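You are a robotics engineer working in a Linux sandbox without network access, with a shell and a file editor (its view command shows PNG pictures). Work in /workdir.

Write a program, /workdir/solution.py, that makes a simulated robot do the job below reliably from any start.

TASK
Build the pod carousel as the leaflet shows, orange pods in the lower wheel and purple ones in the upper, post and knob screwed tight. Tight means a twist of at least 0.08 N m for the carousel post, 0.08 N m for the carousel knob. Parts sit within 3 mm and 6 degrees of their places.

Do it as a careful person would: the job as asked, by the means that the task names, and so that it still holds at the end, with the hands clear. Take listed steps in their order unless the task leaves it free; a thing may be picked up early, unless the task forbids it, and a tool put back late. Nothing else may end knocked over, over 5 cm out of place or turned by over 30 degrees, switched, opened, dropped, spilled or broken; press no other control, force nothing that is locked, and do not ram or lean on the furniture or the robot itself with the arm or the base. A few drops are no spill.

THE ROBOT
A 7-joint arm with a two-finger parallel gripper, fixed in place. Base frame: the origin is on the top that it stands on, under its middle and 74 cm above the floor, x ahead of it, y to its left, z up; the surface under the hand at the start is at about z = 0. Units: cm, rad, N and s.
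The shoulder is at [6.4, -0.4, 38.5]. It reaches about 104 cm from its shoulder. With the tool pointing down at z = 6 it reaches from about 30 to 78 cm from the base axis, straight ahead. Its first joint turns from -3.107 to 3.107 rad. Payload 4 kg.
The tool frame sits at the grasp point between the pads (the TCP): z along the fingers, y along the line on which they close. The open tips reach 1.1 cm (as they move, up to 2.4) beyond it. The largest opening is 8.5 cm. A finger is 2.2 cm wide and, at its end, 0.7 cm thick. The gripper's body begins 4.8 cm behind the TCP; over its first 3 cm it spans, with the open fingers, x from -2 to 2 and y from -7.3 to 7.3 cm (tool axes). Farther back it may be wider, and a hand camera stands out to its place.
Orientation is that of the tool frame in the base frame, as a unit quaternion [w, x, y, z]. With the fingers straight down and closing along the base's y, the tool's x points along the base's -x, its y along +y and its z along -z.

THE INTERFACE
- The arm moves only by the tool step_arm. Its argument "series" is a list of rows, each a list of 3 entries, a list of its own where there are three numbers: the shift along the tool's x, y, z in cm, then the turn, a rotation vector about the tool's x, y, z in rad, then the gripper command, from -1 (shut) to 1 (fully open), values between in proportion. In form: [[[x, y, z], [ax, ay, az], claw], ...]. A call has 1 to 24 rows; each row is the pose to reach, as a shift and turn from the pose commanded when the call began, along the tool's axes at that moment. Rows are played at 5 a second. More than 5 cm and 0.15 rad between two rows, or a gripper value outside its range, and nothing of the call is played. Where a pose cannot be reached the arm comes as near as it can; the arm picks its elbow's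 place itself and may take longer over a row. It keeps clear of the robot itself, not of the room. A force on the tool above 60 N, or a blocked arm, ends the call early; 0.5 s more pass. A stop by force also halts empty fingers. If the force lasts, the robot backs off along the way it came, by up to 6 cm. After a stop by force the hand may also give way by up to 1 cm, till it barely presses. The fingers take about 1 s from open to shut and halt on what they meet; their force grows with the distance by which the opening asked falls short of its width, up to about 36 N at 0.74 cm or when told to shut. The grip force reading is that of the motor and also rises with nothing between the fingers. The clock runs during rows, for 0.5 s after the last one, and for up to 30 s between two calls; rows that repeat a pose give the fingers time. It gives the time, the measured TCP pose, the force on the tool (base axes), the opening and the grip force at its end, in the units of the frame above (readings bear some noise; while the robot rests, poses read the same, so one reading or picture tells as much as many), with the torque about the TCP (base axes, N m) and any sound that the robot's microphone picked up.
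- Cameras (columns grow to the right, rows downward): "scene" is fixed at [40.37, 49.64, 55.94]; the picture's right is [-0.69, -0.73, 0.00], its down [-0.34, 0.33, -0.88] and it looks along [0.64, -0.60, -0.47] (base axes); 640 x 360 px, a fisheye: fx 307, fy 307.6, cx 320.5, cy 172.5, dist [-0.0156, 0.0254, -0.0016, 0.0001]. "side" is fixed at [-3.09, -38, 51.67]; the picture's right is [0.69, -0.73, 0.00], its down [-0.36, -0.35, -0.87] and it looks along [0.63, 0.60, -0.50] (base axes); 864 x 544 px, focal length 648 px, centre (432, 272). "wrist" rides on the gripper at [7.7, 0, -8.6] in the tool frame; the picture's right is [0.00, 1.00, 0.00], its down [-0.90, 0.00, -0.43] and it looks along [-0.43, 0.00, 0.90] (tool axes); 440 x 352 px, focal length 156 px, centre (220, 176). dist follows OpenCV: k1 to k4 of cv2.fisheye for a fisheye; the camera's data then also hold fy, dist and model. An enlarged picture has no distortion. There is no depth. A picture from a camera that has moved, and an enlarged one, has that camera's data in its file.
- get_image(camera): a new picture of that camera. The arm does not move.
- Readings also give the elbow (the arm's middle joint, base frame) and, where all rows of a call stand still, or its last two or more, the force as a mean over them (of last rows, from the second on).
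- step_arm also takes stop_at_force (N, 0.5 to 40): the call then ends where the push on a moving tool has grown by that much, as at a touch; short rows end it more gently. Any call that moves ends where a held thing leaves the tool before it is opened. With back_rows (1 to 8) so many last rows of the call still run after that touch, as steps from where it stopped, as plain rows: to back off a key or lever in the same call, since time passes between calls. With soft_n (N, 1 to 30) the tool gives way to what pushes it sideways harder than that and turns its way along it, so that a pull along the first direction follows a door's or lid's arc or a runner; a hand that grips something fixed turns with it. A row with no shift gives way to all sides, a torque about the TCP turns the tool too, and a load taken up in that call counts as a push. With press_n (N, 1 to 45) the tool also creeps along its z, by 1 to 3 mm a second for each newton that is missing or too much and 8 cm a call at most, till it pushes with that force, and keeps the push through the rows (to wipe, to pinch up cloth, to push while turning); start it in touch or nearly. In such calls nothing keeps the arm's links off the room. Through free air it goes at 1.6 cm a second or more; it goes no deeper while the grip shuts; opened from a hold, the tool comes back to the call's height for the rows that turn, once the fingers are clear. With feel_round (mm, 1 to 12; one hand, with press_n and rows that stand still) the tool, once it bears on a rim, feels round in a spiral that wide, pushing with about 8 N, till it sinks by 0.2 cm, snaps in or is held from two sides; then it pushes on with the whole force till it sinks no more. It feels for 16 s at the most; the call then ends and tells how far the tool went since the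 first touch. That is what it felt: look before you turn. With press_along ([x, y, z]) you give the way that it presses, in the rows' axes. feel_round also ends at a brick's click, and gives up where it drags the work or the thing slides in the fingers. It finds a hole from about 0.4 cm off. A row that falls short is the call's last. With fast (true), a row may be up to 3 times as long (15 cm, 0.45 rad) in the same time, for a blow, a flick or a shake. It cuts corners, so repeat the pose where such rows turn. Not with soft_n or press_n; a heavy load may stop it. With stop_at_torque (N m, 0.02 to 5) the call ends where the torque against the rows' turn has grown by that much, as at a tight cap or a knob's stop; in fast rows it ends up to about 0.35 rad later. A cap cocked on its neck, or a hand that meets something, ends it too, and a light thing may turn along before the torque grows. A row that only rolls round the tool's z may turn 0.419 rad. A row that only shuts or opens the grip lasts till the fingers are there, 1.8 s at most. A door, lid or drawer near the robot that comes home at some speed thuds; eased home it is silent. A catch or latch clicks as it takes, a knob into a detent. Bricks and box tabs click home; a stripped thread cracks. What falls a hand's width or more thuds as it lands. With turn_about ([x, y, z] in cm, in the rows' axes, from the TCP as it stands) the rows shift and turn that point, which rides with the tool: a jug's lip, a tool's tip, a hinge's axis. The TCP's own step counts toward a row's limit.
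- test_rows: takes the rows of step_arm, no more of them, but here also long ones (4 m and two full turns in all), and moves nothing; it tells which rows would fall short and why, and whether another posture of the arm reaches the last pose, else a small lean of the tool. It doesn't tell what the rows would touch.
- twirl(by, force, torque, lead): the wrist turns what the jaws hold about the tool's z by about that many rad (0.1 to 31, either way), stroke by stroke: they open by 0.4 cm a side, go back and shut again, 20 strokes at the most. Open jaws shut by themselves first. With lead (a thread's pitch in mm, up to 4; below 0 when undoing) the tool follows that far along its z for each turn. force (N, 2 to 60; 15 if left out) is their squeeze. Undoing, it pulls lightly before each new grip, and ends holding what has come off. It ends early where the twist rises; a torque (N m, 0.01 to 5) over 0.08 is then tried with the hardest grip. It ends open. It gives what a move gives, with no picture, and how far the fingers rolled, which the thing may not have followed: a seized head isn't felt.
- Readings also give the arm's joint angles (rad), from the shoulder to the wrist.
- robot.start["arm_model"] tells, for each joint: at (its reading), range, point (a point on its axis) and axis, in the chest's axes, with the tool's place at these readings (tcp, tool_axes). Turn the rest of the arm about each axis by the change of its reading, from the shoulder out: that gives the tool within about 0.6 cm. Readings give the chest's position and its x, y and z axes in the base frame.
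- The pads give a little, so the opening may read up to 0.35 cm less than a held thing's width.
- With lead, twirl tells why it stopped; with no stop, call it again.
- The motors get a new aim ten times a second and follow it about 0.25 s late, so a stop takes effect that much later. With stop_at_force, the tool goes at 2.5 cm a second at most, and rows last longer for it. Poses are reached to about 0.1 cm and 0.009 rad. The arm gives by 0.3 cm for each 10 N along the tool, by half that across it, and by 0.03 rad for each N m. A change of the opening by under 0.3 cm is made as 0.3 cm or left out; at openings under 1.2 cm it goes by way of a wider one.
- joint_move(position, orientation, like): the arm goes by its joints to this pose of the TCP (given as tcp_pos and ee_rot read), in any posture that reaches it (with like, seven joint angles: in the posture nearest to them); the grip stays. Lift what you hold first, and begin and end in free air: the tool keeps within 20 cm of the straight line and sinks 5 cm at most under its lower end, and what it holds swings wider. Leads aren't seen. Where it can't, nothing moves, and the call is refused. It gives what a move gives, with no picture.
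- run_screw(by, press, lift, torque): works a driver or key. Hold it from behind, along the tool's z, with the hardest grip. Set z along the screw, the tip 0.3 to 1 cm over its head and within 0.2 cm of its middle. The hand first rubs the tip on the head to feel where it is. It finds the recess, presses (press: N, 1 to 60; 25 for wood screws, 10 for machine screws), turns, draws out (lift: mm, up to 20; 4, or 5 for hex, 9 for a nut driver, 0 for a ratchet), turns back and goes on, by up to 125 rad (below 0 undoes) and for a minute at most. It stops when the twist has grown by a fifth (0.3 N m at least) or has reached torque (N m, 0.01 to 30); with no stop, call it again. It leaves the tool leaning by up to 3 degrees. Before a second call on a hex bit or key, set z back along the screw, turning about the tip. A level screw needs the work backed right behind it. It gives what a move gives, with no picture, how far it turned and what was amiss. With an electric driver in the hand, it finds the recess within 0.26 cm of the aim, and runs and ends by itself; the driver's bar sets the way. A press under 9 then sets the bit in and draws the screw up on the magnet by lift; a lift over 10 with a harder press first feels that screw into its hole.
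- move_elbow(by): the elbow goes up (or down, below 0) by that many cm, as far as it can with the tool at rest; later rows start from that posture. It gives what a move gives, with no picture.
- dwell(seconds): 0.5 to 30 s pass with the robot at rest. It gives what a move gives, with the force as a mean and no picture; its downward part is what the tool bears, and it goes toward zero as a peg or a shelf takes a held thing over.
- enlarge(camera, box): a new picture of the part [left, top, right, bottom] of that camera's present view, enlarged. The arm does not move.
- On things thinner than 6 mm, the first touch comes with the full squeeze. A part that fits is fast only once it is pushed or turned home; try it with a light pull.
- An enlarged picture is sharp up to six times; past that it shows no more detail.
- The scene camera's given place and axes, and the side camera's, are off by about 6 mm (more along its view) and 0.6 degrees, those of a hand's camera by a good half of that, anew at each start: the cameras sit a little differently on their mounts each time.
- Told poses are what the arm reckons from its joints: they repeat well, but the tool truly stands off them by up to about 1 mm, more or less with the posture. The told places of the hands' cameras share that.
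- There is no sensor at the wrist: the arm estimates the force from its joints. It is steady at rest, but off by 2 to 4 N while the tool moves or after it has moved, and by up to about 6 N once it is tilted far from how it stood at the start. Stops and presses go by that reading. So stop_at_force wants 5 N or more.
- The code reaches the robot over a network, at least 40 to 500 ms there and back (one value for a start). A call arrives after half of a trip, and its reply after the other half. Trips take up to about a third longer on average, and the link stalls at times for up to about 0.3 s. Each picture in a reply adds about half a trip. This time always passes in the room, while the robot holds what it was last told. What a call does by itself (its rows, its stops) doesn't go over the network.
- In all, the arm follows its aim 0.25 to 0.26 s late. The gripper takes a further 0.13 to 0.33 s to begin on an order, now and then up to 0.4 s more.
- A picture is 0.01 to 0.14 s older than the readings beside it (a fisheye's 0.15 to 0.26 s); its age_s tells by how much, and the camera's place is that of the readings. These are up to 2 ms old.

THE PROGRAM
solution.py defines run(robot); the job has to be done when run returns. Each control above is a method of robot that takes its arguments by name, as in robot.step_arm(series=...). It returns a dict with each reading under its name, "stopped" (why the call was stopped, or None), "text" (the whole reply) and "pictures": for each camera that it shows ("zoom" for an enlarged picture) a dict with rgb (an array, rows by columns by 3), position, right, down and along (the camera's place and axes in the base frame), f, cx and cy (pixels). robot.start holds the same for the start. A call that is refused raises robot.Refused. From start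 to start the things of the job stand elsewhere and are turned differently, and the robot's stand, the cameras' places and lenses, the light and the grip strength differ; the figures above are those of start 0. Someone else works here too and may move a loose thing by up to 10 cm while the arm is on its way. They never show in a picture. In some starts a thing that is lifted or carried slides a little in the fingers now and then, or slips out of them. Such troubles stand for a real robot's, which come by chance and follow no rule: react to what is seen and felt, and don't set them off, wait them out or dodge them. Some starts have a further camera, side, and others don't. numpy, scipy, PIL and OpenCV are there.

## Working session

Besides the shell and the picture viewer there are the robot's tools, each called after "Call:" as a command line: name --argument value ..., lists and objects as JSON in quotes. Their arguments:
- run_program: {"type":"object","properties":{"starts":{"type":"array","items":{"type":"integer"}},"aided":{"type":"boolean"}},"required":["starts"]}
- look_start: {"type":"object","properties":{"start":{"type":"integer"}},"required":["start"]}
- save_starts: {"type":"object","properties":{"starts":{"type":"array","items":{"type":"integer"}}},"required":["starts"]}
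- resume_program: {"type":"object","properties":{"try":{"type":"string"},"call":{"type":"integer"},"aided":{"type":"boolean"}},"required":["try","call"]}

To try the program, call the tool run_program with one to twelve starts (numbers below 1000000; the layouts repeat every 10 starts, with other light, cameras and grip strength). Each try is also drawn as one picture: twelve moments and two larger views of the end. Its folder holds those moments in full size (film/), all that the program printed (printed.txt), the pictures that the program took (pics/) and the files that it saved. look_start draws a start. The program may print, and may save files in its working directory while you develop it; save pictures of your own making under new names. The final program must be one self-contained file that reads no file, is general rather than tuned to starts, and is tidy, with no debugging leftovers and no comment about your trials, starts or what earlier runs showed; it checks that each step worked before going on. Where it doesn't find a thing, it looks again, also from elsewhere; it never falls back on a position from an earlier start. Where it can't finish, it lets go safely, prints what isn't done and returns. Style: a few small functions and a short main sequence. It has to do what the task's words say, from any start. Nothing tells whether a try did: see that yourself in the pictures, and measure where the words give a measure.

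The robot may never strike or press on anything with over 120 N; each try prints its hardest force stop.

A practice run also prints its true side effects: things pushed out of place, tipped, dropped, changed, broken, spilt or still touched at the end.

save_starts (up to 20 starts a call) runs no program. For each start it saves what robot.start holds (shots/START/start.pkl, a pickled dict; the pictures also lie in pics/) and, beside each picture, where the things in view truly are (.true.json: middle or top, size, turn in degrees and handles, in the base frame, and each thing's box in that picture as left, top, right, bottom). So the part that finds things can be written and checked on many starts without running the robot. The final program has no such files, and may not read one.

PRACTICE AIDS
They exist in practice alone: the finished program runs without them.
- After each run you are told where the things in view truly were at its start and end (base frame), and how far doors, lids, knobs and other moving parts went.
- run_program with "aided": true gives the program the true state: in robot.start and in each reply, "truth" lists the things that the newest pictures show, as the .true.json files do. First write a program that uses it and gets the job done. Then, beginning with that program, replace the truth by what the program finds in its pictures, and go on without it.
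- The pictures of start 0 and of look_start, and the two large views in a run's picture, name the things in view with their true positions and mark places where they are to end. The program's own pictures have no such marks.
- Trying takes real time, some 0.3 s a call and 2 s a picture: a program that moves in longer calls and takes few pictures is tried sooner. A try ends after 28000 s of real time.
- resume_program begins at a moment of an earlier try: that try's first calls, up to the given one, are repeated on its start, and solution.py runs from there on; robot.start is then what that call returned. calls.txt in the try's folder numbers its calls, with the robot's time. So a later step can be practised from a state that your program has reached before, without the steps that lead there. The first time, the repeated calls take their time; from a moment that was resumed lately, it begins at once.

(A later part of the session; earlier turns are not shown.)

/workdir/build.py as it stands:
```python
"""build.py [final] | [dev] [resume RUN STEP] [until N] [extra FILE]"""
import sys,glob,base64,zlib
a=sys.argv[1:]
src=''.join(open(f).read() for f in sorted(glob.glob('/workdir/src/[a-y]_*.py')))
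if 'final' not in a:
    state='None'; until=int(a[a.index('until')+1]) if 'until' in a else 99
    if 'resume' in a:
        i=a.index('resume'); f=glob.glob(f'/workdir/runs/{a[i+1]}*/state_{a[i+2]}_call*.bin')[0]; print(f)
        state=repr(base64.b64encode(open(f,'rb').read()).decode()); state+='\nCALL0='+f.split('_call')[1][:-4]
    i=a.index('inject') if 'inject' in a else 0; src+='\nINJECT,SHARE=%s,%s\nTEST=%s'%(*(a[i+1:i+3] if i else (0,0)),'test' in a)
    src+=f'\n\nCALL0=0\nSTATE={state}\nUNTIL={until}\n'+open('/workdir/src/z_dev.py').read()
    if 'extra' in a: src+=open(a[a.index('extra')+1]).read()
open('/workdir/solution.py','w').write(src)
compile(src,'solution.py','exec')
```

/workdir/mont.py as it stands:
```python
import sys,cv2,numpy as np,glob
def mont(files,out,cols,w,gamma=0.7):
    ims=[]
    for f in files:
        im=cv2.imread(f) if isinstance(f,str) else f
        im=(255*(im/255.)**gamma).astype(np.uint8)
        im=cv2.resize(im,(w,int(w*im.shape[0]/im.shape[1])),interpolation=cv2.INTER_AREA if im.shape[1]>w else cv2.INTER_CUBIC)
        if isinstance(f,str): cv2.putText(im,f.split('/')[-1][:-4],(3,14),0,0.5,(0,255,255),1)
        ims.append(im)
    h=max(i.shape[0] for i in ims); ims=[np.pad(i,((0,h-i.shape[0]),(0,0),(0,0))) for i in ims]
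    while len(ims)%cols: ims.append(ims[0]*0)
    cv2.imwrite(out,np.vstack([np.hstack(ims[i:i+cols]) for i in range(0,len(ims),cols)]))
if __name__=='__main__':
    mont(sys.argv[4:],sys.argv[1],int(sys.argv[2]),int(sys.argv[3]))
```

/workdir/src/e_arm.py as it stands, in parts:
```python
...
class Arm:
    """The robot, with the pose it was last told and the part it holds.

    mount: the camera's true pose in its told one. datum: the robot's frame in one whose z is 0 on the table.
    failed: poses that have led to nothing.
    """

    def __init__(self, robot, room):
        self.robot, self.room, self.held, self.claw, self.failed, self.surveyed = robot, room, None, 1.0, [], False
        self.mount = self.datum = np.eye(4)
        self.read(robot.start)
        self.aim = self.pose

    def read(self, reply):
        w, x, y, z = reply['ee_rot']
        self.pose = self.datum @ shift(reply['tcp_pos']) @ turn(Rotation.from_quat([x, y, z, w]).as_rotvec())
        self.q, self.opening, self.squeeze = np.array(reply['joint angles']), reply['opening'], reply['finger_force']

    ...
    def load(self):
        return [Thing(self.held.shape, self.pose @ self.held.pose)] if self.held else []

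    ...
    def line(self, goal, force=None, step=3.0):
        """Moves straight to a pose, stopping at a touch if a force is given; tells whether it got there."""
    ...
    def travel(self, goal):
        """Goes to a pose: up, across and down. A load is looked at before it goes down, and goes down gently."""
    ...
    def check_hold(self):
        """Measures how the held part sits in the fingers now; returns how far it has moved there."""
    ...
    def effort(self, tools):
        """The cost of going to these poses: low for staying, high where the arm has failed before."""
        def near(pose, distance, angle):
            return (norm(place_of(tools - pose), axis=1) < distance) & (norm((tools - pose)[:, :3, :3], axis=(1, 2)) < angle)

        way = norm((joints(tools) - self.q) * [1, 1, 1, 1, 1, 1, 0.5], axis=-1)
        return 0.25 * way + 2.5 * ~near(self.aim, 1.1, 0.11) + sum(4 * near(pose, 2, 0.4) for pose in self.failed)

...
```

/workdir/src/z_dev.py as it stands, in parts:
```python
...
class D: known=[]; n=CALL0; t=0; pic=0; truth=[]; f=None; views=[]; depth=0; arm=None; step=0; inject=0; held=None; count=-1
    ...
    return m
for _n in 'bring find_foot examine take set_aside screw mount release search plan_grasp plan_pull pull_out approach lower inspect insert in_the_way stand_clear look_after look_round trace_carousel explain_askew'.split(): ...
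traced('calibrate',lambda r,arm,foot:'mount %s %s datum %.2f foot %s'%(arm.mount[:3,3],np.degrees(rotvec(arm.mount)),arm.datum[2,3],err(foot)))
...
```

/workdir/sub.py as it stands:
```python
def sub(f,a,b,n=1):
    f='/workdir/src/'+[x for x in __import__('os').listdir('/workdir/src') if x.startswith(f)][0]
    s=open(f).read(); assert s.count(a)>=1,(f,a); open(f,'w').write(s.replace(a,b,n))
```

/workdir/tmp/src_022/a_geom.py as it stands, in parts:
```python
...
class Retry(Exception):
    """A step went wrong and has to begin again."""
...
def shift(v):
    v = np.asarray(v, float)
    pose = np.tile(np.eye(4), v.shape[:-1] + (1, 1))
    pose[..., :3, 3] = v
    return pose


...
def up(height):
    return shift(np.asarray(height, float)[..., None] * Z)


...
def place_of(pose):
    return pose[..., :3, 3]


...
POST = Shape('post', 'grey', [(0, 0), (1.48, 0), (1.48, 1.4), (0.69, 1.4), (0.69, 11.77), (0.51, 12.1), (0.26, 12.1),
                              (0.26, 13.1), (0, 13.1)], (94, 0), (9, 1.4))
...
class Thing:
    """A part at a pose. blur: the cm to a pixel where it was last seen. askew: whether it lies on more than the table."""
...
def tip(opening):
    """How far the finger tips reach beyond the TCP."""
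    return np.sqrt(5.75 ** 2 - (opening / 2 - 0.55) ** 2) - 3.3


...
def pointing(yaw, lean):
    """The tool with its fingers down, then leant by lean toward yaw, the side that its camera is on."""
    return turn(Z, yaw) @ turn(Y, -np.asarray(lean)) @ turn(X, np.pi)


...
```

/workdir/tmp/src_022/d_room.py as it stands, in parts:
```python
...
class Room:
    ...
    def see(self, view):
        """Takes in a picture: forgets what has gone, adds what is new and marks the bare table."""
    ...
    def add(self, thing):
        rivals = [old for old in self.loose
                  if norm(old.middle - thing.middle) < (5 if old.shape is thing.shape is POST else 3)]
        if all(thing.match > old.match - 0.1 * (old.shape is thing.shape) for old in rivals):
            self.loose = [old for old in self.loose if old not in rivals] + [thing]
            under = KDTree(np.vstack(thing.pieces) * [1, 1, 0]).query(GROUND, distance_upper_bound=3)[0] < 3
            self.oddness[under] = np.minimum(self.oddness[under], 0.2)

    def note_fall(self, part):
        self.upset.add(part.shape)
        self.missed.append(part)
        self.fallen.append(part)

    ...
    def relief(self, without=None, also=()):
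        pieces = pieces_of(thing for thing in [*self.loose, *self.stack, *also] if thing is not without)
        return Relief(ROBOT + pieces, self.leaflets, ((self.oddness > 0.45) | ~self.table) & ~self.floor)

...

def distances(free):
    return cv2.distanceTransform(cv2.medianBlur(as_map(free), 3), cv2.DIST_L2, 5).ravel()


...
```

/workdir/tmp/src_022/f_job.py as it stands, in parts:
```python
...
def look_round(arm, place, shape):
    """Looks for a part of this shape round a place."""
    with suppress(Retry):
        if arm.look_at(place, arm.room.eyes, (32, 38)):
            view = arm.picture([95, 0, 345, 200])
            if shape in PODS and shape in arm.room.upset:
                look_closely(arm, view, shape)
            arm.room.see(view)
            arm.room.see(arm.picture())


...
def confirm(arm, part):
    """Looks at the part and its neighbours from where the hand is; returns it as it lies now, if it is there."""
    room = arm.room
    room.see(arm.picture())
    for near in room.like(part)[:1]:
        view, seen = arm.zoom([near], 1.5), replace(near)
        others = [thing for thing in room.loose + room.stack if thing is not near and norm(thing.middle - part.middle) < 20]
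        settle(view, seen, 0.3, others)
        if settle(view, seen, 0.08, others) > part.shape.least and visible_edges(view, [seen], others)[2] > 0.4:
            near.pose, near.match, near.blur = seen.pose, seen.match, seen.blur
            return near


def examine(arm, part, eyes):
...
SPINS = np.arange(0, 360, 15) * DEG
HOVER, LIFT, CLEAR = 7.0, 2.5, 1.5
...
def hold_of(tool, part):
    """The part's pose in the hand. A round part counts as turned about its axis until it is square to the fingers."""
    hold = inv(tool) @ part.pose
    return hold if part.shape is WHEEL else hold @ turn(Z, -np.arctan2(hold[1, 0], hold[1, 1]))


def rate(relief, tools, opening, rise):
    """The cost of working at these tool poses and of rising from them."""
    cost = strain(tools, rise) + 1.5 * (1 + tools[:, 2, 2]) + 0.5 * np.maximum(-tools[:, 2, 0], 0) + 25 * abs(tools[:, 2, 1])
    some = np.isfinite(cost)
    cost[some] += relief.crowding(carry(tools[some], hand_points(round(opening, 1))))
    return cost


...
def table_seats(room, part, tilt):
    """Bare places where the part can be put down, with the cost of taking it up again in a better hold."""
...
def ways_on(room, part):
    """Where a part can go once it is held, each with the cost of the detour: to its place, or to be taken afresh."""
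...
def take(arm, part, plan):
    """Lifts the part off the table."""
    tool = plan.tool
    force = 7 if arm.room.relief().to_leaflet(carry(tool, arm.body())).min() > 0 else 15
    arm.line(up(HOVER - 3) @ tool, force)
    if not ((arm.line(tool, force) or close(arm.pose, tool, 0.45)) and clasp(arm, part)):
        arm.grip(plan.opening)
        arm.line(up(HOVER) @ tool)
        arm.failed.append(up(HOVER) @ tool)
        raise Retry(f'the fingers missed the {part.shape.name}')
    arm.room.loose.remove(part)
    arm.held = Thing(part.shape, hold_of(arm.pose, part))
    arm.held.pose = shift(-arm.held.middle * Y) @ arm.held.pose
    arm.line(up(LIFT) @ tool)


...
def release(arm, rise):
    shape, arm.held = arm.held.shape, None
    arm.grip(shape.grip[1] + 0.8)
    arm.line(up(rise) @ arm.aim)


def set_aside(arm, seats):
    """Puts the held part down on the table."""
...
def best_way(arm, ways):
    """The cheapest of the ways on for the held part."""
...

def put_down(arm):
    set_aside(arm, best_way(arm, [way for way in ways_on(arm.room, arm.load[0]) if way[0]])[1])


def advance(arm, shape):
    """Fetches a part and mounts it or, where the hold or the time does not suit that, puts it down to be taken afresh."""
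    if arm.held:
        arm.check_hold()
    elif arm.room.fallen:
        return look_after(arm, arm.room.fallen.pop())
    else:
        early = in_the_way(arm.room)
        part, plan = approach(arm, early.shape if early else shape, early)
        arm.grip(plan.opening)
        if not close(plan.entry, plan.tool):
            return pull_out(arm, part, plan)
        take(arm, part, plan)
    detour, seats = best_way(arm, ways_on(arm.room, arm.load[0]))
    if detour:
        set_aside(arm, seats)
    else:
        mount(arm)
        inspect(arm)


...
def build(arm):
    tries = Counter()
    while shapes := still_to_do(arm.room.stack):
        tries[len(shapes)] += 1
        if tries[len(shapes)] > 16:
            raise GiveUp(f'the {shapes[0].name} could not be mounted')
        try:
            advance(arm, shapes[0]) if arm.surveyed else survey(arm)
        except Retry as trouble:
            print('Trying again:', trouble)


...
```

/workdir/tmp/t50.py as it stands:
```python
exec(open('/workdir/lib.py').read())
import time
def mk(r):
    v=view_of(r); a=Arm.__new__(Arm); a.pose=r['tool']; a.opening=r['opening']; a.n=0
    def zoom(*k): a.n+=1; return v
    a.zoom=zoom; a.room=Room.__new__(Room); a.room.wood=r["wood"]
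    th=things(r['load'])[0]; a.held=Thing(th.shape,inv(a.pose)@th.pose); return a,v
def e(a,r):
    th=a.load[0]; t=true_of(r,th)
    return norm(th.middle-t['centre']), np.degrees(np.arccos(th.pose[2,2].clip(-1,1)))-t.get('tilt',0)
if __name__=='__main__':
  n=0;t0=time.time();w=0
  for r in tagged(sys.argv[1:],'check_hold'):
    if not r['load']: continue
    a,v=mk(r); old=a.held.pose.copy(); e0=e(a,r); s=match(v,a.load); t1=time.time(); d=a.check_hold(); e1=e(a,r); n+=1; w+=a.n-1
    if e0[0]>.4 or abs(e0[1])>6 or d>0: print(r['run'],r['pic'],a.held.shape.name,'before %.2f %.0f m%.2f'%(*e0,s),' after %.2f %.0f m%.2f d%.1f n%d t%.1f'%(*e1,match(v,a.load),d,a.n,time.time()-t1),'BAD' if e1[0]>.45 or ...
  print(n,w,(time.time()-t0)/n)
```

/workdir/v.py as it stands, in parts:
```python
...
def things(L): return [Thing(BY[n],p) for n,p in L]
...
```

View /workdir/tmp/a.png

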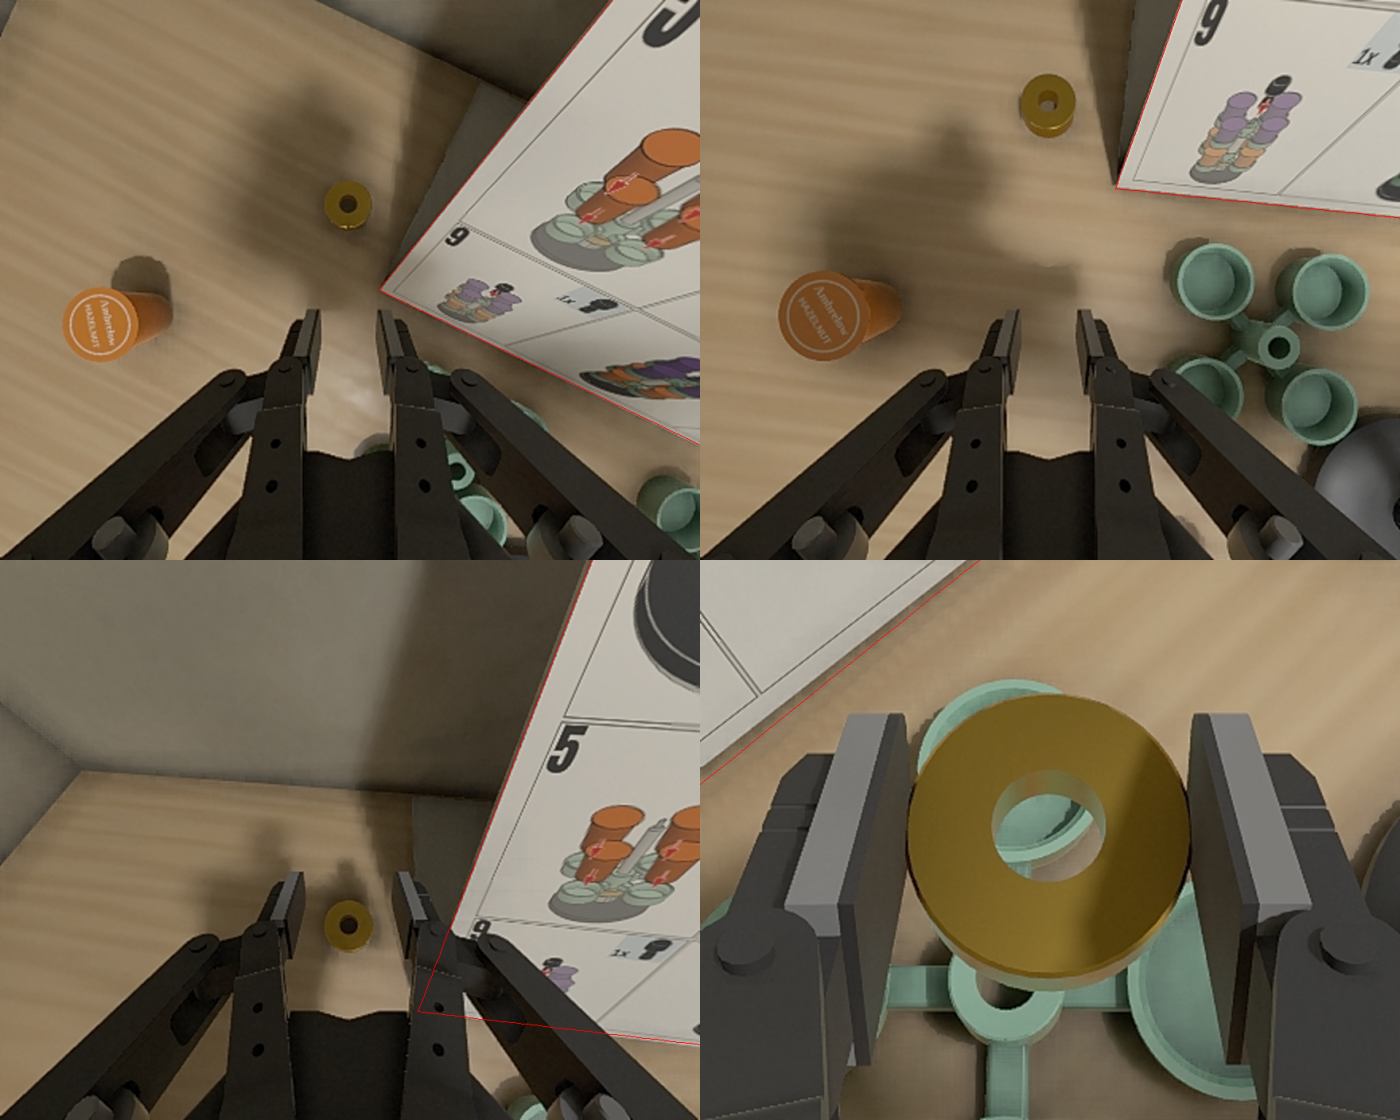

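```bash
cd /workdir && export OMP_NUM_THREADS=1 && cat > tmp/e6.py <<'E'
exec(open('sub.py').read())
sub('d',"""        rivals = [old for old in self.loose
                  if norm(old.middle - thing.middle) < (5 if old.shape is thing.shape is POST else 3)]
""","""        rivals = [old for old in self.loose if norm(old.middle - thing.middle) < least_gap(old.shape, thing.shape)]
""")
sub('d',"""def distances(free):""","""def least_gap(shape, other):
    \"\"\"How far apart the middles of two sightings must be for them to be two things.\"\"\"
    if shape is other:
        return 5 if shape is POST else 3
    return 1.5 if POST in (shape, other) else 2.3


def distances(free):""")
sub('f',"""            near.pose, near.match, near.blur = seen.pose, seen.match, seen.blur
            return near
""","""            near.pose, near.match, near.blur = seen.pose, seen.match, seen.blur
            return near
        room.see(view)
""")
sub('f',"""def put_down(arm):
    set_aside(arm, best_way(arm, [way for way in ways_on(arm.room, arm.load[0]) if way[0]])[1])

""","""def put_down(arm):
    set_aside(arm, best_way(arm, [way for way in ways_on(arm.room, arm.load[0]) if way[0]])[1])


def let_down(arm):
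    \"\"\"Lowers the held part until it touches the table, however it may sit in the fingers, and lets go of it.\"\"\"
    shape = arm.held.shape
    spots = place_of(table_seats(arm.room, arm.load[0], 0).poses[::12]) * [1, 1, 0] + (tip(arm.opening) + 0.3) * Z
    tools = (shift(spots)[:, None] @ pointing(SPINS, 0)).reshape(-1, 4, 4)
    rise = 2 + max(shape.height, 2 * shape.radius)
    tool = tools[(rate(arm.room.relief(), tools, 8.5, rise) + arm.effort(up(rise) @ tools)).argmin()]
    with suppress(Retry):
        arm.travel(up(rise) @ tool)
    if arm.held:
        arm.line(up(tool[2, 3] - arm.aim[2, 3]) @ arm.aim, 7, 0.4)
        arm.room.note_fall(arm.load[0])
        release(arm, rise)

""")
sub('f',"""    if arm.held:
        arm.check_hold()
    elif arm.room.fallen:""","""    if arm.held:
        arm.setbacks += 1
        if arm.setbacks > 3:
            return let_down(arm)
        arm.check_hold()
    elif arm.room.fallen:""")
sub('f',"""    arm.held = Thing(part.shape, hold_of(arm.pose, part))
""","""    arm.held, arm.setbacks = Thing(part.shape, hold_of(arm.pose, part)), 0
""")
sub('e',"""    failed: poses that have led to nothing.
""","""    failed: poses that have led to nothing. setbacks: how often a step has gone wrong with this part in the hand.
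""")
sub('e',"""        self.robot, self.room, self.held, self.claw, self.failed, self.surveyed = robot, room, None, 1.0, [], False
""","""        self.robot, self.room, self.held, self.claw = robot, room, None, 1.0
        self.failed, self.setbacks, self.surveyed = [], 0, False
""")
sub('f',"tries[len(shapes)] > 16","tries[len(shapes)] > 24")
sub('f',"""    with suppress(Retry):
        if arm.held:
            put_down(arm)
    with suppress(Retry):
        if arm.held:
            arm.line(up(-np.vstack(arm.load[0].pieces)[:, 2].min()) @ arm.aim, force=7)
            release(arm, HOVER)
""","""    for way in (put_down, let_down):
        with suppress(Retry):
            if arm.held:
                way(arm)
""")
sub('z',"look_after look_round","let_down look_after look_round")
E
python tmp/e6.py; python build.py final; grep -n "def restore" -A14 tmp/t25.py dv.py | head -40; cat tmp/x34.py
```

```text
tmp/t25.py:4:def restore(f):
tmp/t25.py-5-    un=lambda v:Thing(BY[v[1]],v[2],**v[3]) if v[0]=='T' else BY[v[1]] if v[0]=='S' else {'list':list,'set':set}[v[1]](map(un,v[2])) if v[0]=='L' else v[1]
tmp/t25.py-6-    arm=Arm.__new__(Arm); arm.room=Room.__new__(Room)
tmp/t25.py-7-    for o,d in zip((arm,arm.room),pickle.loads(zlib.decompress(open(glob.glob(f)[0],'rb').read()))): o.__dict__.update({k:un(v) for k,v in d.items()})
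tmp/t25.py-8-    arm.room.table=arm.room.table>0; arm.room.floor=arm.room.floor>0; [o.__dict__.setdefault(k,[]) for o,k in((arm,"failed"),(arm.room,"missed"),(arm.room,"fallen"),(arm.room,"eyes"))]; return arm
tmp/t25.py-9-def desc(T): return '%s yaw%d lean%d'%(T[:3,3].round(1),np.degrees(heading(np.cross(Z,T[:3,1]))),np.degrees(np.arctan2(T[2,0],-T[2,2])).round())
tmp/t25.py-10-if __name__=='__main__':
tmp/t25.py-11-    arm=restore('runs/011*/state_2_*'); p=search(arm,BEARING)
tmp/t25.py-12-    for lim in (6,12,24,48):
tmp/t25.py-13-        t0=time.time(); t,o=plan_grasp(arm,p,lim); r=arm.room.relief()
tmp/t25.py-14-        print(lim,round(time.time()-t0,1),o and (desc(t),o,r.to_leaflet(carry(t,hand_points(round(o,1)))).min(),rate(r,t[None],o,7)))
tmp/t25.py-15-    arm=restore('runs/011*/state_1_*'); p=search(arm,POST); s=table_seats(arm.room,p,0); print([(P[:2,3].round().tolist(),float(c.round(1))) for P,c in zip(s.poses[::12],s.costs[::12])])
tmp/t25.py-16-    arm.opening=2.2
tmp/t25.py-17-    arm.aim=arm.pose=shift([45.89,-36.01,11.15])@pointing(heading(np.array([.6,-1.45])),64*DEG); arm.q=joints(arm.aim); print(arm.q)
tmp/t25.py-18-    for yaw in(-105,29):

_undump=undump
def undump(b,arm):
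    _undump(b,arm); arm.read(arm.robot.start); arm.aim=arm.pose; arm.claw=arm.opening/4.25-1; r=arm.room
    r.loose=[t for t in r.loose if t.shape not in (ORANGE,KNOB)]; r.table=r.table>0; r.floor=r.floor>0
    r.note_fall(resting(ORANGE,0,0,(21,1)))
```

```bash
cd /workdir && grep -n "def let_down" -A18 src/f_job.py && grep -n "def stand_clear" -A10 src/f_job.py && grep -n "setbacks" src/*.py && grep -n "least_gap" src/*.py && awk 'length>125 {print FILENAME": "FNR": "$0}' src/[a-f]*.py; pgrep -fa python
```

```text
611:def let_down(arm):
612-    """Lowers the held part until it touches the table, however it may sit in the fingers, and lets go of it."""
613-    shape = arm.held.shape
614-    spots = place_of(table_seats(arm.room, arm.load[0], 0).poses[::12]) * [1, 1, 0] + (tip(arm.opening) + 0.3) * Z
615-    tools = (shift(spots)[:, None] @ pointing(SPINS, 0)).reshape(-1, 4, 4)
616-    rise = 2 + max(shape.height, 2 * shape.radius)
617-    tool = tools[(rate(arm.room.relief(), tools, 8.5, rise) + arm.effort(up(rise) @ tools)).argmin()]
618-    with suppress(Retry):
619-        arm.travel(up(rise) @ tool)
620-    if arm.held:
621-        arm.line(up(tool[2, 3] - arm.aim[2, 3]) @ arm.aim, 7, 0.4)
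622-        arm.room.note_fall(arm.load[0])
623-        release(arm, rise)
624-
625-
626-def advance(arm, shape):
627-    """Fetches a part and mounts it or, where the hold or the time does not suit that, puts it down to be taken afresh."""
628-    if arm.held:
629-        arm.setbacks += 1
674:def stand_clear(arm):
675-    """Puts down whatever is still held and lifts the hand away."""
676-    for way in (put_down, let_down):
677-        with suppress(Retry):
678-            if arm.held:
679-                way(arm)
680-    arm.line(lifted(arm.aim, 30))
681-
682-
683-def run(robot):
684-    arm = Arm(robot, Room([], None))
src/e_arm.py:13:    failed: poses that have led to nothing. setbacks: how often a step has gone wrong with this part in the hand.
src/e_arm.py:18:        self.failed, self.setbacks, self.surveyed = [], 0, False
src/f_job.py:495:    arm.held, arm.setbacks = Thing(part.shape, hold_of(arm.pose, part)), 0
src/f_job.py:629:        arm.setbacks += 1
src/f_job.py:630:        if arm.setbacks > 3:
src/d_room.py:59:        rivals = [old for old in self.loose if norm(old.middle - thing.middle) < least_gap(old.shape, thing.shape)]
src/d_room.py:126:def least_gap(shape, other):
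```

```bash
cd /workdir && export OMP_NUM_THREADS=1 && sed -i "s/re.search(r'measure \[-\\\\d.\]+',l)/re.search(r'measure [-\\\\d.]+',l)/" tmp/t61.py && (python tmp/t61.py a 022_start11[1-6] > tmp/ha.txt 2>&1 &) ; timeout 570 python tmp/t61.py b 022_start11[7-9] 022_start12 > tmp/hb.txt 2>&1; sleep 5; grep -h BAD tmp/ha.txt tmp/hb.txt; tail -n 1 tmp/ha.txt tmp/hb.txt
```

```text
111 91 sleeve before 0.17 -180 after 0.17 -180 d0.00 [[0.37, 0.35, 0.34], [0.33, 0.34, 0.33]] BAD
111 93 sleeve before 0.21 -180 after 0.11 -175 d0.39 [[0.33, 0.38, 0.37], [0.39, 0.38, 0.4]] BAD
119 115 knob before 0.13 1 after 0.55 1 d0.57 [[0.53, 0.46, 0.54]] BAD
119 116 knob before 0.52 1 after 0.52 1 d0.00 [[0.62, 0.54, 0.54]] BAD
119 120 knob before 0.36 -1 after 0.36 -1 d0.00 [[0.63, 0.57, 0.57]] BAD
==> tmp/ha.txt <==
115 126 knob before 0.09 1 after 0.25 -0 d0.27 [[0.66, 0.6, 0.67]] 

==> tmp/hb.txt <==
132
```

```bash
cd /workdir && cat > tmp/x61.py <<'E'

_take=take; DONE=set()
def take(arm,part,plan):
    _take(arm,part,plan); first=part.shape not in DONE; DONE.add(part.shape)
    if not D.inject and first and D.rng.random()<0.3:
        arm.setbacks=9; raise Retry('forced let_down')
E
sleep 120; grep -h BAD tmp/ha.txt; tail -n 1 tmp/ha.txt; python build.py dev inject 0.15 55 extra tmp/x61.py && rm -rf tmp/src_023 && cp -r src tmp/src_023
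```

```text
111 91 sleeve before 0.17 -180 after 0.17 -180 d0.00 [[0.37, 0.35, 0.34], [0.33, 0.34, 0.33]] BAD
111 93 sleeve before 0.21 -180 after 0.11 -175 d0.39 [[0.33, 0.38, 0.37], [0.39, 0.38, 0.4]] BAD
155
```

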